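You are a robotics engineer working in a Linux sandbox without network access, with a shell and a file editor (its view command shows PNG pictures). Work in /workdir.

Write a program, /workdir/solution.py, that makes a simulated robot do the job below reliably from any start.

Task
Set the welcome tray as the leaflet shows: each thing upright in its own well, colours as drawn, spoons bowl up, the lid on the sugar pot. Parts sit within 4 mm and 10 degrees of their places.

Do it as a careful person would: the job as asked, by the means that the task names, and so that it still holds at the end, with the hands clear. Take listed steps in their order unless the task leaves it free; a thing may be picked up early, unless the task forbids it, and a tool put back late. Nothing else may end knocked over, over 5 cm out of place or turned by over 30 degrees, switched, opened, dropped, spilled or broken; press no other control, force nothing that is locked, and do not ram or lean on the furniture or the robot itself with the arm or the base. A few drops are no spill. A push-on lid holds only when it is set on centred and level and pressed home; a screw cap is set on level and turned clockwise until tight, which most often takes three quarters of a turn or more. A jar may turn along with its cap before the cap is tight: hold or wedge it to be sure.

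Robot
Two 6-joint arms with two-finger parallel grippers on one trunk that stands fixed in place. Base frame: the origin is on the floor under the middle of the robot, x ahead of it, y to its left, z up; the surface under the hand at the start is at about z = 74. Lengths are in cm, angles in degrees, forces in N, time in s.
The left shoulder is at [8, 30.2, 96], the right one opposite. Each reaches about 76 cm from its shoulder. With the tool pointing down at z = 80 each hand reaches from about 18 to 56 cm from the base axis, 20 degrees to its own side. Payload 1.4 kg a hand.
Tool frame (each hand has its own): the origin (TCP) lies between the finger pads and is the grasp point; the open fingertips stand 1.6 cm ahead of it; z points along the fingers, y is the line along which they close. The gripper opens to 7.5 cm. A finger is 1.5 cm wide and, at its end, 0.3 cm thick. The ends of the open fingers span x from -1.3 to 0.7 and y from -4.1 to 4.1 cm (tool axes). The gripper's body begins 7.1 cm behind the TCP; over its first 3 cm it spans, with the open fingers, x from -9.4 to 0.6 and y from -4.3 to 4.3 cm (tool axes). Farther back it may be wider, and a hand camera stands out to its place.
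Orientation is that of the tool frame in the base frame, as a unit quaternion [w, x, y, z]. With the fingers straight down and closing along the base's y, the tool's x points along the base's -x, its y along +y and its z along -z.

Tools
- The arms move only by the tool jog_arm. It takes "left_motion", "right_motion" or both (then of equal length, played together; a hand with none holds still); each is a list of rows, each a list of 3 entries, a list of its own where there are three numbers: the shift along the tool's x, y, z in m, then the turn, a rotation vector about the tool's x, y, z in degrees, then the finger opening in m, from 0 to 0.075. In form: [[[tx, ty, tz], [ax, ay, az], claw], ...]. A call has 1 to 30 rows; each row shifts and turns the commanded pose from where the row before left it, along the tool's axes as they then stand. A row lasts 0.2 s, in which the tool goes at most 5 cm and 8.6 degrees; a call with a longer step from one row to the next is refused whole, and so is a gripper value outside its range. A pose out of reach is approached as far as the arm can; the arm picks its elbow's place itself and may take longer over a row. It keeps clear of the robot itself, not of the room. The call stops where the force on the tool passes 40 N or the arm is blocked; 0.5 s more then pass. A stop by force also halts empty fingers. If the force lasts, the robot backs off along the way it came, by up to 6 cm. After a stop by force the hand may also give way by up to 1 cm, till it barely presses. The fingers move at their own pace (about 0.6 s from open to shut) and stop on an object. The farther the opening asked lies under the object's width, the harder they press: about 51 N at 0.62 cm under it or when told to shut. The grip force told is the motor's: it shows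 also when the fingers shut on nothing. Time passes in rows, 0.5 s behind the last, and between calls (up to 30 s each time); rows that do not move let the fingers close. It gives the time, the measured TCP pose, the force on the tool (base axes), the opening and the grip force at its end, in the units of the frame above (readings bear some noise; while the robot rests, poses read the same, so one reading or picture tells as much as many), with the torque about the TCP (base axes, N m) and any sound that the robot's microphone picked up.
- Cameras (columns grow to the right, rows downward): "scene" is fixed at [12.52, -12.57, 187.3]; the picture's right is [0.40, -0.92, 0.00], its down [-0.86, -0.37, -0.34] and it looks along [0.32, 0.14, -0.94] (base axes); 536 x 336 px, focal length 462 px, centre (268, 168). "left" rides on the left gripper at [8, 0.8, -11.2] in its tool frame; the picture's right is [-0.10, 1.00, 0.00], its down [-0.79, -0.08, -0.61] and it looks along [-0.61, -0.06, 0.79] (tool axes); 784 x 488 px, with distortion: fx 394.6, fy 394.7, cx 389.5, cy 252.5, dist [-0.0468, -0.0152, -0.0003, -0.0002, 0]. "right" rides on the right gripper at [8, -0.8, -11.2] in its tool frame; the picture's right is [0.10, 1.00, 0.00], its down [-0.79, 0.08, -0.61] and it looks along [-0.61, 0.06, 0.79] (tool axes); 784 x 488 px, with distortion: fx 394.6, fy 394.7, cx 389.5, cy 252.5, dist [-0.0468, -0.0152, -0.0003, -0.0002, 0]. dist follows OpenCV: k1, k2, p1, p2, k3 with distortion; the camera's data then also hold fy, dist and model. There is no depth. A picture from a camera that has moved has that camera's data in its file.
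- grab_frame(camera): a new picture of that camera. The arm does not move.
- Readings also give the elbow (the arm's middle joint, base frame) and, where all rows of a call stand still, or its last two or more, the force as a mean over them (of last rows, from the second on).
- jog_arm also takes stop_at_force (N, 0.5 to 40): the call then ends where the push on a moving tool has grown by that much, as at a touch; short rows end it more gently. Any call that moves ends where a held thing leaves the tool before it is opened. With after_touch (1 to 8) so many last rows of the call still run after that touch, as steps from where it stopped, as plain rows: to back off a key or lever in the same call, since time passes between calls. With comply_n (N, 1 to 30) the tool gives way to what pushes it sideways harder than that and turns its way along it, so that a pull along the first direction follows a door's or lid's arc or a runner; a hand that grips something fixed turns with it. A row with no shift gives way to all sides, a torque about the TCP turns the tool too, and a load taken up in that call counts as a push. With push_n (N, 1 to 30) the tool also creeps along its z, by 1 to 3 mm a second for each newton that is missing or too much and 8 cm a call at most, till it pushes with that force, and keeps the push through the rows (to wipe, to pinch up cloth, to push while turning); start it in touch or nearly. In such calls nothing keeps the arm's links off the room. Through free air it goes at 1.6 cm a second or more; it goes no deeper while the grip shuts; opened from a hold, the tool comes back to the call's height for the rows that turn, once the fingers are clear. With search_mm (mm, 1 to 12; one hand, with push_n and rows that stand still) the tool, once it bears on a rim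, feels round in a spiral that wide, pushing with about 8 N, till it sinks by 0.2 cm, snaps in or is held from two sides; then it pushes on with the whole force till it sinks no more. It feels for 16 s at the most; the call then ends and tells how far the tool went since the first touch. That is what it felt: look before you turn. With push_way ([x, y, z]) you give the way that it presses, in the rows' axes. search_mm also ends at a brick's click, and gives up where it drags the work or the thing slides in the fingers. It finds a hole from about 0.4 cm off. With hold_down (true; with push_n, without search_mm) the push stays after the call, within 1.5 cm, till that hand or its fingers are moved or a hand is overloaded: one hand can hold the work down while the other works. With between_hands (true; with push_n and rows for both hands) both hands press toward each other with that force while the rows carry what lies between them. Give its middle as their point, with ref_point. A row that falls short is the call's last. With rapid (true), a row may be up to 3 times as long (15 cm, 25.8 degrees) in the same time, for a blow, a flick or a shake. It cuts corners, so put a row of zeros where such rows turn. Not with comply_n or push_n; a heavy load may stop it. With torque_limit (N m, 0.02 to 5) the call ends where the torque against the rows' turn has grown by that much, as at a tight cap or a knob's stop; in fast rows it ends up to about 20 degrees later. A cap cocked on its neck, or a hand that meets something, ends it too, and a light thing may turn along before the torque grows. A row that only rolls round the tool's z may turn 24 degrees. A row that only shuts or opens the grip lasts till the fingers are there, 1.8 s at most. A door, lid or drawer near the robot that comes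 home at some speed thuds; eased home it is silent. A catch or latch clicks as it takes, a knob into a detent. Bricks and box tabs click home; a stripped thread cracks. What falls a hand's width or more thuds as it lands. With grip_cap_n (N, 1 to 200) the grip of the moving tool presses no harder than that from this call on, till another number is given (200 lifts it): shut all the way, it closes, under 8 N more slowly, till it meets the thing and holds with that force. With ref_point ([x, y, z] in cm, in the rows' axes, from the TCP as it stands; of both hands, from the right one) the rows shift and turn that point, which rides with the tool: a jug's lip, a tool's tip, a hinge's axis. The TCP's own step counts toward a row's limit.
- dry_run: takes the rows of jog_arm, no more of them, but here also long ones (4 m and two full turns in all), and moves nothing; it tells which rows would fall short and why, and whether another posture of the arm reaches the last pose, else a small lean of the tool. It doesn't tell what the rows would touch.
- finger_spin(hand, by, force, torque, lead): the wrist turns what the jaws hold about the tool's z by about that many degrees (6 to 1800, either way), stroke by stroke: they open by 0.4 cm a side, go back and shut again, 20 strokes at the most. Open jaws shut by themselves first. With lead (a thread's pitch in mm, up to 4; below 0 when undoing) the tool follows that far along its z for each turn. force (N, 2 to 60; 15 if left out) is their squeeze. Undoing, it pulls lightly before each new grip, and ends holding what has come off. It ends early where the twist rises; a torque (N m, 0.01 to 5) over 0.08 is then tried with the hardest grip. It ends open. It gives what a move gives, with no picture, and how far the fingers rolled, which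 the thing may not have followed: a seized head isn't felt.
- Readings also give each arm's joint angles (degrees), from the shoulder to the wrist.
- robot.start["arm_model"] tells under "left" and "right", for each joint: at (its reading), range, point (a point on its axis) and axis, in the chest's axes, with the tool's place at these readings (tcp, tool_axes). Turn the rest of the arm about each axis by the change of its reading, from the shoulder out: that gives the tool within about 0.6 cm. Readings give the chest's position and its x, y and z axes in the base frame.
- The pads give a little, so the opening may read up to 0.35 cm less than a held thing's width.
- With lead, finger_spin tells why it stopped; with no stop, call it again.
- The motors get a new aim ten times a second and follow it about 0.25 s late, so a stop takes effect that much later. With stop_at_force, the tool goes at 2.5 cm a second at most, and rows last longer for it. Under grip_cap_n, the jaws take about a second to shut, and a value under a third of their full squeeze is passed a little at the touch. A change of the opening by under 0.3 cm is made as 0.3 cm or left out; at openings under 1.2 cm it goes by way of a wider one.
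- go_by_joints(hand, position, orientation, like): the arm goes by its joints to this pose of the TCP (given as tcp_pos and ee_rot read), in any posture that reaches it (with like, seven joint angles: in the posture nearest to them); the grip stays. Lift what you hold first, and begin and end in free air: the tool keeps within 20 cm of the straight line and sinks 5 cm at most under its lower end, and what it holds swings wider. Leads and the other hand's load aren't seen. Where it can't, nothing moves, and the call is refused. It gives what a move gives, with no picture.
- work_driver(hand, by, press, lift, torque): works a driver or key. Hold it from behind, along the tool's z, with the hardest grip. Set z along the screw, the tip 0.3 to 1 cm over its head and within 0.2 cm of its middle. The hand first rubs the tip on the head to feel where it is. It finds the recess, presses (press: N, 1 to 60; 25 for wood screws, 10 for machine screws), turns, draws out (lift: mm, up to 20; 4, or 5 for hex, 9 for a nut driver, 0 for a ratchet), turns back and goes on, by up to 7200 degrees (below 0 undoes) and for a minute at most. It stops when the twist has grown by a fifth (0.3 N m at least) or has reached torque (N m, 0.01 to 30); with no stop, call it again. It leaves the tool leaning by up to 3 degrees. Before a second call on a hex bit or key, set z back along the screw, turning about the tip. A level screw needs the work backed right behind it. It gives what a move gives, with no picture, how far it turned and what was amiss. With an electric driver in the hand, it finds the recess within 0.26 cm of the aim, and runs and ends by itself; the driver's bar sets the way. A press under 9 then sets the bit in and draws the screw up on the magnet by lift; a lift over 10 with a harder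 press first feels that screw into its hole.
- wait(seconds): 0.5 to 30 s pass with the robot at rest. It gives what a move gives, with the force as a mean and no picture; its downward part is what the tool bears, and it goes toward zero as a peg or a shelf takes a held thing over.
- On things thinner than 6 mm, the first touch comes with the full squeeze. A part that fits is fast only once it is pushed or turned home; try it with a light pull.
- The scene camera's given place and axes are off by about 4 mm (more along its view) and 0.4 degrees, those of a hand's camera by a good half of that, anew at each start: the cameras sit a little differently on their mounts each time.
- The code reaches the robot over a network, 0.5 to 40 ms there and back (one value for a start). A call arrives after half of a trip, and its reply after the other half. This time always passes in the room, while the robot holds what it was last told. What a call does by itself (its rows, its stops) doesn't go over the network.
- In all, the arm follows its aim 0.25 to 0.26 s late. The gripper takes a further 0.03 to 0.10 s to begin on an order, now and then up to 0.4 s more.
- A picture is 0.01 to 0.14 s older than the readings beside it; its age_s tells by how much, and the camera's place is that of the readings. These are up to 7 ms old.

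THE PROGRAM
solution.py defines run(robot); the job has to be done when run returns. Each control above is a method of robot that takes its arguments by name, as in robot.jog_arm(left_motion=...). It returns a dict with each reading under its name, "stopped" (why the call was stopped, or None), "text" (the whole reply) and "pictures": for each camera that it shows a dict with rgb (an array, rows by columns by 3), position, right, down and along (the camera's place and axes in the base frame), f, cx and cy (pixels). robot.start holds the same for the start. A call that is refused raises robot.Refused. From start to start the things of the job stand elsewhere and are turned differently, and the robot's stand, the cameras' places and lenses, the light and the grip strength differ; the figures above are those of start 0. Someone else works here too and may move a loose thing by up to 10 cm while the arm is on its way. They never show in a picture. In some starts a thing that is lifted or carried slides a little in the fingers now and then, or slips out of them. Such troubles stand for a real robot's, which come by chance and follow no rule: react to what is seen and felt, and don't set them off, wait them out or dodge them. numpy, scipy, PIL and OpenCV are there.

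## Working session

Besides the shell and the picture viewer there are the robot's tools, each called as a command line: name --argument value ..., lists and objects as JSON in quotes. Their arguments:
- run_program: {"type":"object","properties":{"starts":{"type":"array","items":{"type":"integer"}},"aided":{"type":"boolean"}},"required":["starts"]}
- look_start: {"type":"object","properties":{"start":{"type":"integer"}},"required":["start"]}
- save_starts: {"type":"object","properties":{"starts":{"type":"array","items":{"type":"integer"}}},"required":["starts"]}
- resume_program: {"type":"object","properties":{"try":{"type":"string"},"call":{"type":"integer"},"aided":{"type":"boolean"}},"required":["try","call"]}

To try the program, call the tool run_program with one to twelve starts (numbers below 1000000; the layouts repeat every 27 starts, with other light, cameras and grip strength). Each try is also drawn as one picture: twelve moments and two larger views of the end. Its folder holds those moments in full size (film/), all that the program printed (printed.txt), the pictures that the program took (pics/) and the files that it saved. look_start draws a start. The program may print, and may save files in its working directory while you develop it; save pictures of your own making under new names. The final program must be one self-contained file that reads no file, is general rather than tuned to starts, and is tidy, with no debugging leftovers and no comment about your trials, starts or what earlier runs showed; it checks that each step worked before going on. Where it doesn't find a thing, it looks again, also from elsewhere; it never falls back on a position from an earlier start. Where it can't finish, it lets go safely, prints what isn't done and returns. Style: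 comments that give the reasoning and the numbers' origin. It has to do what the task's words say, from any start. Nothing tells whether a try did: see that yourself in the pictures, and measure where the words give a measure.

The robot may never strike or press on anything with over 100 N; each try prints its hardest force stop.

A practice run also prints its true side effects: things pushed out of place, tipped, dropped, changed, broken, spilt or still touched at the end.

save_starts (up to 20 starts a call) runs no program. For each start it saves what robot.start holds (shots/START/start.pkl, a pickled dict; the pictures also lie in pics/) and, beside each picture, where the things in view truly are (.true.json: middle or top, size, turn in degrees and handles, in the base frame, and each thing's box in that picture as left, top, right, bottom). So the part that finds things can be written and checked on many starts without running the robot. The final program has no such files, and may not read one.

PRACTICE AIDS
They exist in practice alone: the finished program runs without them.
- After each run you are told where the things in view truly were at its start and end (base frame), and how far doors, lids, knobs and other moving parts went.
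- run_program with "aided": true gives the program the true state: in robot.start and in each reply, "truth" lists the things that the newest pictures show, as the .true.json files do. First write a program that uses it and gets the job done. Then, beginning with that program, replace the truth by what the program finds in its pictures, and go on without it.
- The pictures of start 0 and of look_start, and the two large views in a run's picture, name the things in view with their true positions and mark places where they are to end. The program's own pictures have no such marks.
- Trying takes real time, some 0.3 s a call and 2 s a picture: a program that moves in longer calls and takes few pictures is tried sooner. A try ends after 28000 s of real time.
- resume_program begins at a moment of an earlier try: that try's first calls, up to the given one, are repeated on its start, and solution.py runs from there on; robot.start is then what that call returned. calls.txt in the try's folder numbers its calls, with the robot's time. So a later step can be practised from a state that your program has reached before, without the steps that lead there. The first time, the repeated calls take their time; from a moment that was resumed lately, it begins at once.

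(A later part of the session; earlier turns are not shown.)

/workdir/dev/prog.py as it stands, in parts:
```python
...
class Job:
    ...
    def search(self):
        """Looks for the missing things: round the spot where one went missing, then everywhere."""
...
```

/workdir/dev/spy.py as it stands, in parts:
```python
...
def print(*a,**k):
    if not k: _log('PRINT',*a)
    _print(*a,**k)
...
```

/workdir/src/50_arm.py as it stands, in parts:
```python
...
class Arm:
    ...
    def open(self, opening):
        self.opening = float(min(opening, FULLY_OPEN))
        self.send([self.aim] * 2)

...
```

```bash
cd /workdir/dev; cat > sm.py <<'EOF'
# one line per step
import sys,re,glob
def rd(r): return r if '/' in r else '/workdir/runs/'+r if 'start' in r else sorted(glob.glob(f'/workdir/runs/*_start{r}'))[-1]
for r in sys.argv[1:]:
    t=open(rd(r)+'/log.txt').read();print('##',rd(r).split('/')[-1])
    for b in re.split(r'\n(?= *\d+ ===== )',t)[1:]:
        L=b.split('\n');o=[L[0].replace('===== ','').split(' cpu')[0].strip()+':'];st=0
        for l in L[1:]:
            if 'PICK' in l: m=re.search(r'(left|right).*lean (\S+) w(\S+)',l);o.append(f'{m[1][0].upper()}{m[2]}w{m[3]}')
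            elif ' stir' in l: st+=1
            elif ' PUT' in l: st=0;o.append('>'+re.search(r'lean (\S+)',l)[1]+('' if re.search(r'\] (1\.\d|0\.\d) lean',l) else 'spot'))
            elif ' DOWN' in l: o.append('*'*st+('' if abs(float(l.split()[-1].strip('[]') or l.split()[-2].strip('[]')))<.2 else l.split('DOWN')[1]))
            elif 'PRINT' in l: o.append('*'*st+'!'+l.split('PRINT')[1].split(':',1)[-1]+';');st=0
            elif 'REFUSED' in l: o.append('r')
            elif 'SEARCHED' in l: o.append('S'+l.split('missing')[1].replace(' []',''))
            elif 'Error' in l: o.append(l)
        c=[l for l in L if 'confirm' in l]
        if c: o.append(re.sub(r'\[.*?\] ?(?=err)','',c[-1].split('confirm')[1]).replace('  ',' '))
        print(' '.join(x for x in o if x))
EOF
python sm.py 0 2 5 | cut -c1-260
```

```text
## 016_start0
83 blue tea: L24w4.6 >24  blue tea True c0.48 s0.94 d0.05 err[ 0.06 0.08 -0.08] tilt 0/0
114 green tea: L24w2.2 >23 *  green tea True c0.73 s0.90 d0.17 err[0.09 0.13 0.03] tilt 0/0
144 yellow tea: L24w4.6 >23spot r L36w2.2 ! the cup is not where it was; S R36w2.2 >35  yellow tea True c0.82 s0.99 d0.12 err[-0.02 0.08 -0.04] tilt 1/0
221 shortbread 1: L36w3.0 >37  shortbread True c0.65 s0.94 d0.12 err[ 0.01 -0.06 -0.09] tilt 1/0
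252 shortbread 2: L46w3.0 >46 *  shortbread True c0.40 s0.99 d0.17 err[-0.02 -0.16 -0.11] tilt 1/0
285 milk: R46w4.2 >46  milk True c0.43 s0.86 d0.11 err[-0.05 0.02 -0.02] tilt 0/0
316 card: R24w0.1 >25spot L36w0.1 ! the card is not where it was; S ! no way to move the card; ! no way to move the card; ! no way to move the card; ! no way to move the card; ! no way to move the card; ! no way to move the card;  cup True c0.65 s0.70 d0.05 er
371 red jam: L-0w4.0 >-1  red jam True c0.43 s0.67 d0.07 err[ 0.04 -0.03 -0.14] tilt 2/0
402 orange jam: L-0w4.0 >-1  [ 0.13 -0.01  0.23]  orange jam True c0.48 s0.71 d0.13 err[-0.  0.02 -0.09] tilt 2/0
431 purple jam: L24w4.0 >27  [-0.    0.07  0.25]  purple jam True c0.06 s0.77 d0.13 err[-0.07 0.03 0.04] tilt 3/0
461 pot: R-0w5.2 >1 ***! the pot does not enter its place; S R12w5.2 ! the pot is not where it was; S R12w5.2 >13spot ! the pot does not enter its place; S R0w5.2 >-1 ** [-0.01  0.09  0.27]  pot True c0.26 s0.70 d0.13 [-0.1 -5.31 78.18] 
734 lid: R0w1.3 >0 **! the lid does not enter its place; S ['lid']  pot True c0.34 s0.50 d0.36 [-0.16 -5.3 78.63] 
878 spoon 1: S ['lid'] R26w2.1 >23 **** [ 0.05 -0.02 -0.24] S ['lid'] R26w2.1 >22 ****! the spoon does not enter its place; S ['lid'] ! no way to move the spoon; S ['lid'] ! no way to move the spoon; S ['lid'] ! no way to move the spoon; S ['lid'] ! no way to 
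1489 spoon 2: S ['lid'] ! no way to move the spoon; S ['lid'] ! no way to move the spoon; S ['lid'] ! no way to move the spoon; S ['lid'] ! no way to move the spoon; S ['lid'] ! no way to move the spoon; S ['lid'] ! no way to move the spoon; S ['lid'] ! no way
1968 gold capsule 1: S ['lid'] L-0w3.4 >0  [0.02 0.03 0.3 ] ! the left arm was stopped: out of reach; S ['lid']  spoon True c0.11 s0.55 d0.19 err[-20.41 36.33 -7.26] tilt 90/3
2182 teal capsule 1: S ['lid'] L0w3.4 >2 ***! the teal capsule does not enter its place; S ['lid'] L-0w3.4 >0 ***! the teal capsule does not enter its place; S ['lid', 'teal capsule'] L56w3.4 ! the fingers shut at 0.0 cm on the teal capsule; S ['lid'] L56w3.4 
2932 gold capsule 2: S ['lid'] L0w3.4 >3 *! the gold capsule does not enter its place; S ['lid', 'gold capsule']  teal capsule True c0.56 s0.55 d0.03 err[-0.08 0.33 0.94] tilt 84/20
3158 teal capsule 2: S ['lid', 'gold capsule'] R-22w3.4 ! the right arm was stopped: stopped in row 4 (right hand): the held thing left the tool; the commanded pose is now the measured one; S ['lid'] R-6w3.4 ! the fingers shut at 0.1 cm on the teal capsule; S 
3886 cup 1: S ['lid'] R24w5.7 ! the cup needs another grip; S ['lid'] R24w5.7 >24 ******************! the cup does not enter its place; S ['lid'] R24w5.7 ! the cup needs another grip; S ['lid'] R24w5.7 >23 ******************! the cup does not enter its place; 
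4721 cup 2: S ['lid'] R12w5.7 >12 ! the cup does not enter its place; r r r r r S ['lid'] R43w5.7 ! the fingers shut at 6.7 cm on the cup; S ['lid'] ! no way to move the cup; S ['lid'] ! no way to move the cup; S ['lid'] L4w5.7 ! the fingers shut at 6.5 cm on 
## 016_start2
84 blue tea: L24w2.2 >22  blue tea True c0.82 s0.95 d0.18 err[-0.05 -0.  -0.04] tilt 1/0
112 green tea: L24w2.2 >23  green tea True c0.79 s0.98 d0.07 err[ 0.05 -0.08 -0.1 ] tilt 0/0
142 yellow tea: L24w2.2 >24spot R24w2.2 >22 *  yellow tea True c0.81 s1.00 d0.07 err[-0.01 0.08 -0.1 ] tilt 1/0
202 shortbread 1: L36w3.0 >36  [ 0.21 -0.05 -0.31]  shortbread True c0.52 s1.00 d0.16 err[ 0.31 0.01 -0.21] tilt 1/0
234 shortbread 2: L46w1.6 >44spot R24w1.6 >24  shortbread True c0.74 s0.86 d0.04 err[-0.01 0.2 -0.16] tilt 1/0
294 milk: R36w4.2 >34  milk True c0.50 s0.86 d0.12 err[ 0.08 0.11 -0.08] tilt 0/0
324 card: R0w0.1 >1 ****! the card does not enter its place; S R21w0.1 >34spot ! the right arm was stopped: stopped in row 7 (right hand): the held thing left the tool; the commanded pose is now the measured one; S ! no way to move the card; ! no way to move t
521 red jam: L-0w4.0 >-2  [-0.06 -0.07  0.21]  red jam True c0.38 s0.86 d0.18 err[ 0.02 0.06 -0.16] tilt 3/0
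552 orange jam: L12w4.0 >14 * [-0.06  0.14  0.28]  orange jam True c0.36 s0.72 d0.13 err[-0.09 0.08 0.09] tilt 4/0
582 purple jam: R24w4.0 ! the purple jam is not where it was; S L0w4.0 >-1  [0.17 0.02 0.28]  purple jam True c0.46 s0.82 d0.23 err[-0.01 0.05 -0.11] tilt 4/0
636 pot: R6w5.2 >-1 *! the pot does not enter its place; S ['pot']  purple jam True c0.44 s0.72 d0.04 err[ 0.02 0.11 -0.02] tilt 5/0
787 spoon 1: S R27w2.1 >25  spoon None c-0.39 s0.60 d0.00 err[-9.86 11.29 0.14] tilt 0/2
880 spoon 2: R26w2.1 >22  spoon None c-0.56 s0.70 d0.00 err[ 0.26 -0.12 -0.03] tilt 1/5
910 gold capsule 1: L-4w3.4 >-0 *! the gold capsule does not enter its place; S L0w3.4 >0 *********! the gold capsule does not enter its place; r S ['gold capsule'] L6w3.4 >8spot  [ 0.21 -0.37 -0.49] S ['gold capsule'] R56w3.4 ! the fingers shut at 0.0 cm on t
1515 teal capsule 1: S ['gold capsule'] L-0w3.4 >-0 S  gold capsule True c0.81 s0.95 d0.16 err[-0.13 0.  0.06] tilt 2/0
1668 gold capsule 2: ! no way to move the gold capsule; ! no way to move the gold capsule; ! no way to move the gold capsule; ! no way to move the gold capsule; ! no way to move the gold capsule; ! no way to move the gold capsule; ! no way to move the gold cap
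1676 teal capsule 2: R0w3.4 >3 *! the teal capsule does not enter its place; S L60w3.4 ! the teal capsule is not where it was; S L60w3.4 ! the teal capsule is not where it was; S L-6w3.4 >-7spot ! the teal capsule does not enter its place; S L-0w3.4 >0 *! the 
2098 cup 1: S R24w5.7 >23 ! the cup does not enter its place; S R24w5.7 >23 ******************! the cup does not enter its place; S R24w5.7 ! the pot is not where it was; S R24w5.7 ! the pot is not where it was; S R24w5.7 >25 ******************! the cup does n
2822 cup 2: S ['pot'] R36w5.7 >-0 *******************! the cup does not enter its place; S ['pot'] R-0w5.7 >-0 ! the right arm was stopped: stopped in row 9 (right hand): the arm was blocked (hand on something outside); the commanded pose is now the measured o
## 016_start5
85 blue tea: L24w4.6 >23  blue tea True c0.44 s0.90 d0.16 err[ 0.09 0.02 -0.12] tilt 1/0
116 green tea: L24w2.2 >23  green tea True c0.72 s0.90 d0.13 err[-0.02 -0.06 -0.08] tilt 1/0
144 yellow tea: L24w2.2 >23  yellow tea True c0.76 s0.98 d0.12 err[ 0.06 -0.04 -0.06] tilt 0/0
174 shortbread 1: R24w1.6 >24  shortbread True c0.72 s0.83 d0.11 err[-0.05 0.24 -0.14] tilt 1/0
206 shortbread 2: L46w1.6 >46spot  [ 0.19 -0.09 -0.3 ] L47w1.6 ! the shortbread is not where it was; S L46w1.6 >46spot  [ 0.02 -0.07 -0.3 ] L46w1.6 ! the shortbread is not where it was; S L46w1.6 >46spot  [ 0.07  0.03 -0.33] L46w1.6 >45spot  [ 0.24  0.06 -0.34
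400 milk: R36w4.2 >33  milk True c0.25 s0.85 d0.29 err[-0.03 0.02 -0.02] tilt 0/0
431 card: R12w0.1 ! the card is not where it was; S R24w0.1 >26 ******************! the card does not enter its place; S ['card']  shortbread True c0.82 s0.98 d0.36 err[-0.06 0.02 0.01] tilt 0/0
611 red jam: S L12w4.0 ! the red jam is not where it was; S r L12w4.0 >10 * [-0.05  0.01  0.3 ]  red jam True c0.21 s0.67 d0.07 err[-0.1  0.06 0.09] tilt 3/0
729 orange jam: L0w4.0 >-2  [ 0.1  -0.13  0.28]  orange jam True c0.68 s0.62 d0.23 err[-0.  0.05 -0.13] tilt 2/0
757 purple jam: L24w4.0 >26  purple jam True c0.25 s0.90 d0.20 err[ 0.09 -0.08 -0.18] tilt 1/0
788 pot: R-0w5.2 ! the pot is not where it was; S R-0w5.2 ! the pot is not where it was; S ['orange jam'] R-0w5.2 ! the pot is not where it was; ! the right arm was stopped: out of reach; S R-0w5.2 ! the pot is not where it was; S R-0w5.2 ! the pot is not wher
1162 spoon 1: S ['green tea', 'orange jam'] R26w2.1 >26 *** [ 4.69  2.1  -6.31] S ['orange jam']  green tea True c0.55 s0.59 d0.01 err[0.01 0.04 1.6 ] tilt 180/0
1359 spoon 2: S ['orange jam'] R26w2.1 >26 ****** [ 6.04  0.88 -2.05] S ['blue tea', 'orange jam']  spoon True c0.23 s0.48 d0.44 err[-20.1  -8.6  -2.15] tilt 90/89
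1555 gold capsule 1: S ['orange jam'] L-0w3.4 >0 ! the gold capsule does not enter its place; S ['orange jam'] L0w3.4 >-1 ! the gold capsule does not enter its place; S ['orange jam', 'gold capsule'] L60w3.4 ! the gold capsule is not where it was; S ['orange j
2546 teal capsule 1: S ['orange jam', 'gold capsule'] L-0w3.4 >3 ! the teal capsule does not enter its place; S ['orange jam', 'gold capsule'] L24w3.4 >25spot S ['orange jam'] L8w3.4 >12spot S ['orange jam', 'gold capsule'] L24w3.4 >23 ** [ 2.9  -6.95 -0.69] S
3326 gold capsule 2: S ['orange jam', 'gold capsule'] L28w3.4 >-0 ! the gold capsule does not enter its place; S ['orange jam', 'gold capsule'] L-6w3.4 >-7spot  [-0.14 -0.17  0.25] S ['orange jam', 'gold capsule'] r r L-29w3.4 >55spot S ['orange jam'] R-0w3.4 
4062 teal capsule 2: S ['blue tea', 'orange jam', 'gold capsule'] R0w3.4 ! the fingers shut at 0.0 cm on the teal capsule; S ['blue tea', 'orange jam', 'gold capsule'] R-0w3.4 ! the fingers shut at 0.0 cm on the teal capsule; S ['blue tea', 'orange jam', 'gold
4717 cup 1: S ['orange jam'] R0w5.7 >-1 ! the cup does not enter its place; S ['orange jam'] R12w5.7 >14 ! the cup does not enter its place; S ['orange jam', 'gold capsule'] R12w5.7 >15 ! the cup does not enter its place; S ['orange jam', 'gold capsule'] R12w5
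5712 cup 2: S ['orange jam', 'gold capsule'] R18w5.7 >14 ******************! the cup does not enter its place; S ['yellow tea', 'orange jam'] R12w5.7 >11 *************! the cup does not enter its place; S ['yellow tea', 'orange jam'] L30w5.7 ! the cup needs an
```

```bash
cd /workdir; ls; ls src dev runs; wc -l src/*
```

```text
data
dev
mont.py
pics
runs
shots
solution.py
src
start0
dev:
__pycache__
b2.py
ba.pkl
ba.py
build.py
c1.py
c2.py
c3.py
c4.py
cam0.py
crops.py
d1.py
e1.py
e2.py
ed.py
f1.py
f2.py
few.py
kin0.py
l1.py
l2.py
l3.py
l4.py
mk.py
old_survey.py
ortho.py
ov.py
pl.py
prog.py
r_servo.py
r_survey.py
rec.py
rp.py
s1.py
sm.py
spy.py
sv.py
t1.py
t2.py
t3.py
t4.py
t5.py
tr.py
vz.py
xk.py

runs:
002_start1
004_start0
005_start11
005_start2
006_start2
007_start2
008_start0
009_start0
010_start0
011_start1
011_start12
011_start13
011_start15
011_start16
011_start17
011_start19
011_start3
011_start4
011_start6
011_start7
011_start9
012_start0
012_start2
012_start5
013_start2
014_start0
015_start0
016_start0
016_start2
016_start5

src:
10_geometry.py
20_world.py
22_colours.py
25_kinds.py
30_camera.py
40_things.py
50_arm.py
55_plan.py
60_job.py
  195 src/10_geometry.py
  140 src/20_world.py
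   77 src/22_colours.py
   96 src/25_kinds.py
  244 src/30_camera.py
  291 src/40_things.py
  337 src/50_arm.py
  185 src/55_plan.py
  398 src/60_job.py
 1963 total
```

```bash
cd /workdir; cat src/10_geometry.py src/20_world.py src/22_colours.py src/25_kinds.py
```

```text
"""Sets the welcome tray as its leaflet shows.

The tray is the measuring standard: its wells have a known layout, so every picture that shows
some of it tells where the hand's camera truly is.  These sightings calibrate each arm while it
works.  Things are found by colour and measured by fitting their outlines.  A planner chooses a
grip that suits both the place where a thing stands and its well; where there is none (the thing
lies on its side, or only the other arm reaches the well) it sets the thing down on the mat first.

Lengths are in cm and angles in degrees.  Poses are 4 x 4 matrices in the tray's frame: origin
under the tray's middle, axes and heights as in the base frame.  A small displacement is six
numbers: a shift, then a rotation vector about the pose's own origin, both along the tray's axes.
"""
import copy
import functools
import itertools

import cv2
import numpy as np
from scipy.spatial import ConvexHull
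from scipy.spatial.transform import Rotation

X, Y, Z = np.eye(3)


class Trouble(Exception):
    """A step did not work; the caller looks again and tries anew."""


# ---------------------------------------------------------------------------------- geometry

def turn(axis, angle):
    """Pose (or array of poses) that turns about a unit axis."""
    a = np.radians(np.asarray(angle, float))[..., None, None]
    k = np.zeros((4, 4))
    k[:3, :3] = skew(axis)
    return np.eye(4) + np.sin(a) * k + (1 - np.cos(a)) * (k @ k)


def shift(x=0.0, y=0.0, z=0.0):
    """Pose (or array of poses) that only shifts."""
    p = np.stack(np.broadcast_arrays(x, y, z), -1)
    m = np.tile(np.eye(4), p.shape[:-1] + (1, 1))
    m[..., :3, 3] = p
    return m


def skew(v):
    return np.array([[0, -v[2], v[1]], [v[2], 0, -v[0]], [-v[1], v[0], 0.0]])


def inv(m):
    return np.linalg.inv(m)


def apply(m, points):
    return points @ np.swapaxes(m[..., :3, :3], -1, -2) + (m[..., None, :3, 3] if m.ndim > 2 else m[:3, 3])


def unit(v):
    return v / (np.linalg.norm(v, axis=-1, keepdims=True) + 1e-12)


def angle_between(a, b):
    return np.degrees(np.arccos(np.clip((unit(a) * unit(b)).sum(-1), -1, 1)))


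def nudge(m, step):
    """The pose after a small displacement."""
    out = np.eye(4)
    out[:3, :3] = cv2.Rodrigues(np.radians(step[3:]))[0] @ m[:3, :3]
    out[:3, 3] = m[:3, 3] + step[:3]
    return out


def between(a, b):
    """The displacement that leads from pose a to pose b."""
    spin = Rotation.from_matrix(b[:3, :3] @ a[:3, :3].T).as_rotvec(degrees=True)
    return np.r_[b[:3, 3] - a[:3, 3], spin]


def lever(arm):
    """Maps a displacement about one point to the same displacement about a point `arm` from it."""
    m = np.eye(6)
    m[:3, 3:] = -skew(arm) * np.radians(1)
    return m


def spread(cm, degrees):
    """Covariance of a displacement; each argument is one number or one per axis."""
    return np.diag(np.r_[np.broadcast_to(cm, 3), np.broadcast_to(degrees, 3)] ** 2.0)


def grid(*axes):
    """All combinations of the given values, one row each."""
    return np.stack([a.ravel() for a in np.meshgrid(*axes, indexing="ij")], -1).astype(float)


class Solid:
    """A convex body, given by its corners."""

    def __init__(self, corners, colour=None):
        self.corners = np.asarray(corners, float)
        self.hull = ConvexHull(self.corners)
        self.planes = np.unique(self.hull.equations.round(5), axis=0)
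        self.colour = colour

    def depth(self, points):
        """How far points lie inside; outside, it is no less than minus their distance."""
        return -(points @ self.planes[:, :3].T + self.planes[:, 3]).max(-1)

    def hides(self, pose, eye, points, grow=0.0):
        """Which points lie behind this body, seen from the eye."""
        back = inv(pose)
        eye, rays = apply(back, eye), (points - eye) @ back[:3, :3].T
        slope = rays @ self.planes[:, :3].T
        room = grow - self.planes[:, :3] @ eye - self.planes[:, 3]
        with np.errstate(divide="ignore", invalid="ignore"):
            reach = room / slope
        enter = np.where(slope < 0, reach, 0).max(1)
        leave = np.where(slope >= 0, reach, 1).min(1)
        return (enter < leave) & (enter < 1)


def block(x, y, z, colour=None):
    return Solid(grid(x, y, z), colour)


def lathe(profile, colour=None):
    """A round body from (radius, height) pairs; 32 sides stay within 0.15 mm of a circle."""
    a = np.linspace(0, 2 * np.pi, 32, endpoint=False)
    return Solid(np.vstack([np.c_[r * np.cos(a), r * np.sin(a), np.full(32, z)] for r, z in profile]), colour)


# -------------------------------------------------------------------------------- kinematics
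# Link lengths and ranges are those of robot.start["arm_model"].  The joints are counted here
# the same way for both arms: swing (to the left), shoulder, elbow, wrist pitch, wrist side
# swing (to the left) and roll; with all of them at zero the tool points straight ahead.

SIDE = {"left": 1, "right": -1}
UPPER_ARM, FOREARM, ELBOW_OFFSET, WRIST, HAND, CRANK = 26.4, 24.5, 6.0, 7.4, 16.63, 4.4
REACH = UPPER_ARM + np.hypot(FOREARM, ELBOW_OFFSET)
# The elbow is kept 12 degrees from straight (which is at -76): there the arm cannot be steered.
JOINT_LOW = np.array([-125.0, -85, -64, -88, -85, -118])
JOINT_HIGH = np.array([125.0, 116, 84, 88, 85, 118])
TOOL_AT_ZERO = shift(HAND, 0, -CRANK) @ turn(Y, 90)


def forward(q):
    """Frames of the six joints and the tool, in the frame of the arm's foot."""
    q = np.moveaxis(np.asarray(q, float), -1, 0)
    frames = [turn(Z, q[0])]
    for offset, axis, angle in (((2, 0, 0), Y, q[1]), ((0, 0, UPPER_ARM), Y, q[2]),
                                ((FOREARM, 0, ELBOW_OFFSET), Y, q[3]), ((WRIST, 0, 0), Z, q[4]),
                                ((0, 0, 0), X, q[5])):
        frames.append(frames[-1] @ shift(*offset) @ turn(axis, angle))
    return frames + [frames[-1] @ TOOL_AT_ZERO]


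def bend_arm(out, up):
    """Shoulder and elbow angles that bring the wrist so far out and up; NaN beyond reach."""
    lower = REACH - UPPER_ARM
    with np.errstate(invalid="ignore"):
        bend = np.arccos((out ** 2 + up ** 2 - UPPER_ARM ** 2 - lower ** 2) / (2 * UPPER_ARM * lower))
    shoulder = np.arctan2(out, up) - np.arctan2(lower * np.sin(bend), UPPER_ARM + lower * np.cos(bend))
    return np.degrees(shoulder), np.degrees(bend + np.arctan2(ELBOW_OFFSET, FOREARM)) - 90


def inverse(tool):
    """Joint angles for tool poses in the frame of the arm's foot; NaN beyond reach."""
    x, z = tool[..., :3, 0], tool[..., :3, 2]
    w = tool[..., :3, 3] - HAND * z - CRANK * x
    swing = np.arctan2(w[..., 1], w[..., 0])
    out = np.stack([np.cos(swing), np.sin(swing), 0 * swing], -1)
    pitch = np.arctan2(-z[..., 2], (z * out).sum(-1))
    side = np.arcsin(np.clip((z * np.cross(Z, out)).sum(-1), -1, 1))
    shoulder, elbow = bend_arm((w * out).sum(-1) - 2 - WRIST * np.cos(pitch), w[..., 2] + WRIST * np.sin(pitch))
    unrolled = -np.sin(pitch)[..., None] * out - np.cos(pitch)[..., None] * Z
    roll = np.arctan2((x * np.cross(z, unrolled)).sum(-1), (x * unrolled).sum(-1))
    swing, pitch, side, roll = np.degrees([swing, pitch, side, roll])
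    return np.stack([swing, shoulder, elbow, pitch - shoulder - elbow, side, roll], -1)


def to_column(q):
    """Joint angles as swing, wrist out, wrist up, tool pitch, side swing, roll: good for paths."""
    q = np.moveaxis(np.asarray(q, float), -1, 0)
    a, b = np.radians(q[1]), np.radians(q[1] + q[2])
    out = UPPER_ARM * np.sin(a) + FOREARM * np.cos(b) + ELBOW_OFFSET * np.sin(b)
    up = UPPER_ARM * np.cos(a) - FOREARM * np.sin(b) + ELBOW_OFFSET * np.cos(b)
    return np.stack([q[0], out, up, q[1] + q[2] + q[3], q[4], q[5]], -1)


def from_column(c):
    c = np.moveaxis(np.asarray(c, float), -1, 0)
    shoulder, elbow = bend_arm(c[1], c[2])
    return np.stack([c[0], shoulder, elbow, c[3] - shoulder - elbow, c[4], c[5]], -1)


# ------------------------------------------------------------------------- the fixed furniture
# All of it is measured from pictures, in the tray's frame.

TABLE_Z, MAT_Z, TRAY_Z, RACK_Z = 74.0, 75.2, 77.4, 77.2
TRAY = ((-11.3, 11.3), (-18.0, 18.0))
MAT = ((-21.1, 11.0), (-42.9, 42.9))
RACK = ((7.4, 11.0), (-42.0, -20.5))
TABLE = ((-25.5, 14.0), (-57.0, 57.0))               # the part of it where things may lie
FURNITURE = [block(*TRAY, (MAT_Z, TRAY_Z)), block(*MAT, (TABLE_Z, MAT_Z)), block(*RACK, (MAT_Z, RACK_Z))]
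CLOTHS = ((14.0, 40.0), (-60.0, -2.0), 79.5)         # the duster and the shirts behind the mat
LEAFLET = np.array([0.866, 0.0, -0.5, 25.3])         # it leans back by 30 degrees and stands behind this plane
LEAFLET_SPAN = (-3.0, 48.0)
PLATFORM = ((-9.0, 15.6), (-42.0, 42.0), 85.2)       # the arms' common foot plate, in the base frame

# The wells: x, y, then the radius, or half the length along x and along y.
WELLS = {
    "blue tea": (6.05, 14.2, 1.2, 2.4), "green tea": (6.05, 8.4, 1.2, 2.4), "yellow tea": (6.05, 2.6, 1.2, 2.4),
    "shortbread 1": (6.05, -3.6, 0.9, 1.6), "shortbread 2": (6.05, -8.0, 0.9, 1.6), "milk": (6.05, -14.2, 2.2),
    "card": (10.25, 2.0, 0.16, 4.6),
    "red jam": (-0.75, 14.2, 2.1), "orange jam": (-0.75, 8.0, 2.1), "purple jam": (-0.75, 1.8, 2.1),
    "pot": (-0.15, -5.4, 2.7), "spoon 1": (-0.55, -11.4, 0.2, 0.48), "spoon 2": (-0.55, -15.4, 0.2, 0.48),
    "gold capsule 1": (-7.55, 15.2, 1.63), "teal capsule 1": (-7.55, 10.2, 1.63),
    "gold capsule 2": (-7.55, 5.2, 1.63), "teal capsule 2": (-7.55, 0.2, 1.63),
    "cup 1": (-7.35, -5.8, 2.92), "cup 2": (-7.35, -14.0, 2.92),
}
WELL_DEPTH = 1.6
# The rack's slots hold the spoons and the card: x, y and the height of their floors.
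RACK_SLOTS = [("spoon", 9.27, -22.75, 75.6), ("spoon", 9.27, -27.55, 75.6), ("card", 9.07, -36.75, 75.6)]


def landmark_edges():
    """Points on the wells' rims and the furniture's outlines.

    A row holds the point, the outward direction, how the colour changes going inward, and when
    the point is on the outline: 0 always, 1 if its side faces the camera, -1 if it faces away.
    """
    # A change of hue alone is not mistaken for the edge of a shadow.
    darker, redder = unit(np.array([[-1.0, -1, -1], [1, -0.2, -0.8]]))
    rows = []

    def sides(xs, ys, heights, changes, pitch):
        corners = np.array([(xs[0], ys[0]), (xs[0], ys[1]), (xs[1], ys[1]), (xs[1], ys[0]), (xs[0], ys[0])])
        for a, b, outward, change in zip(corners, corners[1:], (-X, Y, X, -Y), changes):
            count = int(np.ceil(np.linalg.norm(b - a) / pitch))
            for t, (z, when) in itertools.product((np.arange(count) + 0.5) / count, heights):
                if change is not None:
                    rows.append(np.r_[a + (b - a) * t, z, outward, change, when])

    for x, y, *size in WELLS.values():
        if len(size) == 1:
            for a in np.linspace(0, 2 * np.pi, 28, endpoint=False):
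                outward = np.array([np.cos(a), np.sin(a), 0])
                rows.append(np.r_[(x, y, TRAY_Z) + size[0] * outward, outward, darker, 0])
        else:
            sides((x - size[0], x + size[0]), (y - size[1], y + size[1]), [(TRAY_Z, 0)], [darker] * 4, 0.6)
    sides(*TRAY, [(TRAY_Z, -1), (MAT_Z + 0.15, 1)], [redder, redder, darker, redder], 0.8)      # its shadow hides the foot
    sides(*MAT, [(MAT_Z, -1), (TABLE_Z, 1)], [-redder] * 4, 1.0)
    sides(*RACK, [(RACK_Z, -1), (MAT_Z + 0.15, 1)], [redder, redder, None, None], 1.0)
    return np.array(rows)


LANDMARKS = landmark_edges()


# ------------------------------------------------------------------------------------ the hand
# A finger as the cameras show it: at each z of the tool, the x of its back edge and its
# thickness.  Its front edge is straight.

FINGER = np.array([(1.6, -0.4, 0.3), (0.0, -1.75, 0.5), (-1.45, -2.7, 0.7), (-3.2, -3.8, 1.45), (-4.4, -6.3, 2.1),
                   (-5.0, -9.6, 2.4), (-6.5, -9.6, 2.7)])
FINGER_FRONT = 0.7
FULLY_OPEN = 7.5
# Its silhouette in its own hand's camera: x, distance from the pad's face, z.
FINGER_OUTLINE = np.array([(-3.76, 0, -3.2), (-1.72, 0, 0.02), (-0.46, 0, 1.4), (0.6, 0, 1.42), (0.6, 0.28, 1.42),
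                           (0.75, 0.66, -1.45), (0.75, 1.56, -3.6)])


def finger_pieces(width):
    """The corners of convex pieces that make up both fingers."""
    return [np.array([(x, side * (width / 2 + y), z) for z, back, thick in FINGER[k:k + 2]
                      for x in (back, FINGER_FRONT) for y in (0, thick)])
            for side in (1, -1) for k in range(len(FINGER) - 1)]


def shut_hand():
    """Balls (x, y, z, radius, finger) that cover the hand: points on the fingers, larger ones behind."""
    balls = []
    for z in (1.6, 0.8, 0.0, -0.7, -1.45, -2.3, -3.2, -4.4, -5.0):
        back, thick = (np.interp(-z, -FINGER[:, 0], FINGER[:, k]) for k in (1, 2))
        for x in np.linspace(back, FINGER_FRONT, int(np.ceil((FINGER_FRONT - back) / 1.7)) + 1):
            balls += [(x, side * y, z, 0, side) for side in (1, -1) for y in (0, thick)]
    balls += [(x, y, -7.5, 1.2, 0) for x in (-8.6, -6, -3, -0.4) for y in (-3.6, -1.2, 1.2, 3.6)]      # slide rail
    balls += [(-8.3, 0, -9.6, 1.9, 0)] + [(-CRANK, 0, z, 3.0, 0) for z in (-11, -14, -17)]            # motors
    balls += [(x, 0, -12, 0.9, 0) for x in (0, 1.5, 3, 4.5, 6)]                                        # camera rod
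    balls += [(8.3, y, -12, 1.8, 0) for y in (-0.8, 0.8)]                                              # camera
    return np.array(balls, float)


SHUT_HAND = shut_hand()


def hand_balls(width):
    """The hand's balls (x, y, z, radius) at an opening, or at each of an array of openings."""
    return SHUT_HAND[:, :4] + np.asarray(width)[..., None, None] / 2 * SHUT_HAND[:, 4:] * (0, 1, 0, 0)


class Obstacles:
    """The room as upright prisms with rounded corners, so that straight up is always free."""

    def __init__(self, prisms):
        """A prism is x, y, heading, half length, half width, rounding radius, top."""
        self.prisms = np.array(prisms, float).reshape(-1, 7)

    def distance(self, points):
        """From each point to the nearest prism or the leaflet, up to 5 cm; negative inside."""
        flat = points.reshape(-1, 3).astype(np.float32)
        near = np.maximum(-(flat @ LEAFLET[:3] + LEAFLET[3]),
                          np.maximum(LEAFLET_SPAN[0] - flat[:, 1], flat[:, 1] - LEAFLET_SPAN[1]))
        near = np.minimum(near, flat[:, 2] - TABLE_Z)
        for x, y, heading, a, b, radius, top in self.prisms.tolist():
            size = np.hypot(a, b) + radius + 5
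            i = np.nonzero((flat[:, 2] < top + 5) & (abs(flat[:, 0] - x) < size) & (abs(flat[:, 1] - y) < size))[0]
            dx, dy, dz = (flat[i] - np.float32([x, y, top])).T
            c, s = np.cos(np.radians(heading)), np.sin(np.radians(heading))
            u, v = abs(c * dx + s * dy) - a, abs(c * dy - s * dx) - b
            side = np.hypot(np.maximum(u, 0), np.maximum(v, 0)) + np.minimum(np.maximum(u, v), 0) - radius
            gap = np.hypot(np.maximum(side, 0), np.maximum(dz, 0)) + np.minimum(np.maximum(side, dz), 0)
            near[i] = np.minimum(near[i], gap)
        return np.minimum(near, 5).reshape(points.shape[:-1])

    def clearance(self, poses, balls):
        """The least room (up to 2 cm or more) around balls that ride on each of the poses."""
        return (self.distance(apply(poses, balls[..., :3])) - balls[..., 3]).min(-1)


def prism(xs, ys, top, frame=np.eye(4)):
    x, y, _ = apply(frame, np.array([np.mean(xs), np.mean(ys), 0]))
    return (x, y, np.degrees(np.arctan2(frame[1, 0], frame[0, 0])), np.ptp(xs) / 2, np.ptp(ys) / 2, 0, top)


# ------------------------------------------------------------------------------------- colours
# Each colour from deep shade to glare, measured in pictures balanced so that the mat is MAT_RGB.

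MAT_RGB = np.array([72.0, 94, 96])
PALETTE = {
    "blue": "031636 09244f 28457b 4061a9 5977bd",
    "green": "0b3107 204d18 43854d 559761 74c67a",
    "yellow": "5d4902 7e5e05 c9a523 e2b646 fed253",
    "red": "550705 7a1b17 b53632 cf4a48 ec8b8c",
    "orange": "9d560d c27628 f38e30 f29745 ffbd72",
    "purple": "3e1c51 733a95 7d43a0 8c4fb2 9f73bc",
    "gold": "393204 6d570e 97741d cc9d31 f7d06c",
    "teal": "003030 004848 026666 088c91 29e2f1",
    "white": "2d2d2a 4d4f4c 6d706d 999a9a e0e0dc",
    "sky": "0f3b53 3e7bb1 54a1e5 74b5f5 a4d2ff",
    "celadon": "1f372a 40604a 608468 84a88c b0d6b6",
    "steel": "2e3224 393c2d 494430 735f3a b19c75",
    "red jam": "300202 470607 5f140c 801a16 a03c34 b0a8a0",
    "orange jam": "422002 6a3405 8f4a0a b0600f d08030 b0a8a0",
    "purple jam": "0e040a 1c0614 2b0f28 40183a 60305a b0a8a8",
    "paper": "4a4434 6c644c 948a6c bcb090 e8e0c0",
    "mat": "162725 344849 475d5f 546b6d 708d8f",
    "table": "836f4a a9966d c6ac80 e8c491 ffe6ae",
    "tray": "291402 674526 88603e 9b7150 c09878",
    "dark": "08080a 141416 202024 303036 50505a",
}
COLOURS = list(PALETTE)
GROUNDS = ["mat", "table", "tray", None]        # what lies behind a pixel; None stands for anything
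LEVELS = (72, 56, 14)                           # steps of the three colour features in the lookup table
FEATURE_LOW, FEATURE_HIGH = np.array([-2.8, -1.1, 2.0]), np.array([2.8, 1.6, 5.9])


def features(rgb):
    """Red against blue, green against both, and brightness; in logarithms, so that gains add."""
    r, g, b = np.moveaxis(np.log(np.asarray(rgb, np.float32) + 8), -1, 0)
    return np.stack([r - b, g - (r + b) / 2, (r + g + b) / 3], -1)


def squash(f):
    """Maps features to 0..1, with finer steps near grey, where the pale colours crowd."""
    def warp(v):
        return np.concatenate([np.arcsinh(v[..., :2] * np.float32([3, 6])), v[..., 2:]], -1)
    return (warp(f) - warp(FEATURE_LOW)) / (warp(FEATURE_HIGH) - warp(FEATURE_LOW))


def evidence_table():
    """For each colour, ground and cell of features: from -1, surely not this colour, to +1, surely so."""
    steps = np.linspace(FEATURE_LOW, FEATURE_HIGH, 2000)
    cells = grid(*[np.interp((np.arange(n) + 0.5) / n, squash(steps)[:, k], steps[:, k]) for k, n in enumerate(LEVELS)])
    chroma = cells[:, :2] * (1, 2)
    likely = np.zeros((len(COLOURS), len(cells)))
    for row, text in zip(likely, PALETTE.values()):
        anchors = features([list(bytes.fromhex(code)) for code in text.split()])
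        for t in np.linspace(0, len(anchors) - 1, 13):
            a, b, light = (np.interp(t, np.arange(len(anchors)), column) for column in anchors.T)
            # Saturation varies more than hue, and dark pixels are grainy.
            strength, heading = np.hypot(a, 2 * b), np.arctan2(2 * b, a)
            grain = 0.035 + 2 / np.exp(light)
            sigmas = np.array([grain + 0.16 * strength, grain + 0.06 * strength])
            off = (chroma - (a, 2 * b)) @ turn(Z, np.degrees(heading))[:2, :2] / sigmas
            row += (1 + ((off ** 2).sum(1) + ((cells[:, 2] - light) / 0.25) ** 2) / 8) ** -5.5 / sigmas.prod() / 13
    table = np.zeros((len(COLOURS), len(GROUNDS) + 1, len(cells)), np.float32)
    pale = likely[[COLOURS.index(c) for c in ("white", "paper", "table", "dark")]].mean(0)
    for k, own in enumerate(likely):
        # Other things may stand in front of either; those of a like colour don't count against it.
        others = np.median(likely, 0) + 0.3 * likely.mean(0) + 0.003
        for j, ground in enumerate(GROUNDS):
            behind = pale + 0.4 * own if ground is None else likely[COLOURS.index(ground)]
            table[k, j] = np.clip(np.log((own + 0.3 * others) / (behind + others)) / 2.5, -1, 1)
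    return table.reshape(len(COLOURS), -1)


EVIDENCE = evidence_table()
CELLS = int(np.prod(LEVELS))
BLANK = len(GROUNDS) * CELLS                    # the code of pixels that tell nothing


# --------------------------------------------------------------------------- the sorts of things

class Kind:
    """The shape and colours of one sort of thing.  Its origin is under its middle, x is its front."""

    def __init__(self, solids, marks=(), rests=(), symmetry=0, rims=()):
        """`marks` are (colour, test of points) pairs, `rests` the ways to lie beside standing upright.

        `symmetry` is how often it looks the same in a full turn about its z; 0 stands for round.
        `rims` are the radii of circles that show on its top.
        """
        self.solids, self.rests, self.symmetry = solids, [np.eye(4), *rests], symmetry
        self.hull = Solid(np.vstack([s.corners for s in solids]))
        self.height = self.hull.corners[:, 2].max()
        self.middle = np.array([0, 0, self.height / 2])
        self.size = np.linalg.norm(self.hull.corners - self.middle, axis=1).max()
        self.outlined = solids + [lathe([(r, self.height + 0.03), (r, self.height + 0.04)], solids[0].colour) for r in rims]

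        # Points on the surface, from a sequence that spreads any number of the first ones evenly.
        faces = np.vstack([s.corners[s.hull.simplices] for s in solids])
        owner = np.concatenate([np.full(len(s.hull.simplices), k) for k, s in enumerate(solids)])
        normals = np.vstack([s.hull.equations[:, :3] for s in solids])
        order = np.lexsort((np.arctan2(normals[:, 1], normals[:, 0]).round(2), normals[:, 2].round(1), owner))
        faces, owner, normals = faces[order], owner[order], normals[order]
        sides = faces[:, 1:] - faces[:, :1]
        area = np.cumsum(np.linalg.norm(np.cross(sides[:, 0], sides[:, 1]), axis=1)) / 2
        draws = (0.5 + np.arange(SKIN)[:, None] * np.array([0.618034, 0.414214, 0.732051])) % 1
        k, uv = np.searchsorted(area, draws[:, 0] * area[-1]), draws[:, 1:]
        uv = np.where(uv.sum(1, keepdims=True) > 1, 1 - uv, uv)
        self.points = faces[k, 0] + (uv[..., None] * sides[k]).sum(1)
        self.areas = normals[k] * area[-1] / SKIN
        self.colours = np.array([COLOURS.index(s.colour) for s in solids])[owner[k]]
        for colour, test in marks:
            self.colours[test(*self.points.T)] = COLOURS.index(colour)
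        self.bare = np.ones((len(SIGHTS), SKIN), bool)        # from which sides no other solid hides a point
        for (j, solid), (row, sight) in itertools.product(enumerate(solids * (len(solids) > 1)), zip(self.bare, SIGHTS)):
            row[owner[k] != j] &= ~solid.hides(np.eye(4), 100 * sight, self.points[owner[k] != j], 0.01)
        corners = self.hull.corners[self.hull.hull.vertices]
        self.bumpers = np.vstack([corners[::1 if len(corners) < 30 else 2], self.points[:120]])


SKIN = 1200
SIGHTS = np.array([turn(Z, 137.5 * k)[:3, :3] @ (np.sqrt(1 - z * z), 0, z) for k, z in enumerate(np.linspace(-1, 1, 200))])
ON_FACE, ON_SIDE, ON_HEAD = turn(Y, 90), turn(X, 90), turn(X, 180)


def carton(depth, width, height, colour, dot_z, dot_radius):
    """The white dot on both faces tells the top from the bottom."""
    dot = ("white", lambda x, y, z: np.hypot(y, z - dot_z) < dot_radius)
    return Kind([block((-depth / 2, depth / 2), (-width / 2, width / 2), (0, height), colour)], [dot],
                [ON_FACE, ON_SIDE, ON_HEAD], 2)


def jar(colour):
    return Kind([lathe([(1.8, 0), (1.97, 0.2), (1.97, 3.3), (1.8, 3.5)], colour + " jam"),
                 lathe([(2.0, 3.5), (2.0, 4.3), (1.9, 4.4)], colour)], rests=[ON_FACE, ON_HEAD])


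def capsule(colour):
    return Kind([lathe([(1.25, 0), (1.42, 0.17), (1.55, 2.88)], colour), lathe([(1.8, 2.88), (1.8, 3.0)], colour)],
                rests=[turn(Y, 84), ON_HEAD])


def oval(half_x, half_y, low, high, colour):
    a, b = np.radians(grid(np.arange(0, 360, 30), np.arange(-90, 91, 22.5))).T
    return Solid(np.c_[half_x * np.cos(b) * np.cos(a), half_y * np.cos(b) * np.sin(a),
                       (low + high + (high - low) * np.sin(b)) / 2], colour)


def slab(corners, thickness, colour):
    """A plate with these (x, z) corners."""
    return Solid([(x, side * thickness / 2, z) for x, z in corners for side in (1, -1)], colour)


HANDLE = Kind([slab(corners, 0.55, "white") for corners in (
    [(2.85, 4.3), (2.85, 4.85), (4.4, 4.85), (4.4, 4.3)], [(4.4, 1.8), (4.4, 4.85), (4.95, 4.3), (4.95, 2.35)],
    [(2.85, 1.8), (2.85, 2.35), (4.4, 2.35), (4.4, 1.8)])])
KINDS = {
    **{colour + " tea": carton(2.2, 4.6, 6.4, colour, 4.95, 0.85) for colour in ("blue", "green", "yellow")},
    "shortbread": carton(1.6, 3.0, 7.6, "red", 6.35, 0.58),
    "milk": Kind([lathe([(1.9, 0), (2.1, 0.25), (2.1, 5.9), (1.8, 6.9), (1.3, 7.6)], "white"),
                  lathe([(1.42, 8.05), (1.42, 9.1), (1.35, 9.2)], "sky")], rests=[ON_FACE]),
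    "card": Kind([block((-0.05, 0.05), (-4.5, 4.5), (0, 10.5), "paper")], rests=[ON_FACE], symmetry=1),
    **{colour + " jam": jar(colour) for colour in ("red", "orange", "purple")},
    "pot": Kind([lathe([(2.4, 0), (2.6, 0.2), (2.6, 3.9), (2.5, 4.0)], "celadon")],
                [("white", lambda x, y, z: (z > 3.9) & (np.hypot(x, y) < 1.7))], [ON_FACE], rims=(2.2,)),
    "lid": Kind([lathe([(2.05, 0), (2.05, 0.7)], "celadon"), lathe([(2.6, 0.7), (2.6, 1.0), (0.7, 1.45)], "celadon"),
                 lathe([(0.65, 1.45), (0.65, 2.55), (0.5, 2.7)], "celadon")], rests=[turn(Y, 140)]),
    "spoon": Kind([block((-0.1, 0.1), (-0.4, 0.4), (0, 7.6), "steel"), oval(0.25, 1.1, 7.3, 10.7, "steel")],
                  rests=[ON_FACE], symmetry=2),
    **{colour + " capsule": capsule(colour) for colour in ("gold", "teal")},
    "cup": Kind([lathe([(2.65, 0), (2.85, 0.25), (2.85, 5.7), (2.8, 5.8)], "white"), *HANDLE.solids],
                rests=[turn(X, 90) @ turn(Z, a) for a in (-35, 90, 215)] + [ON_HEAD], symmetry=1, rims=(2.62,)),
}
```

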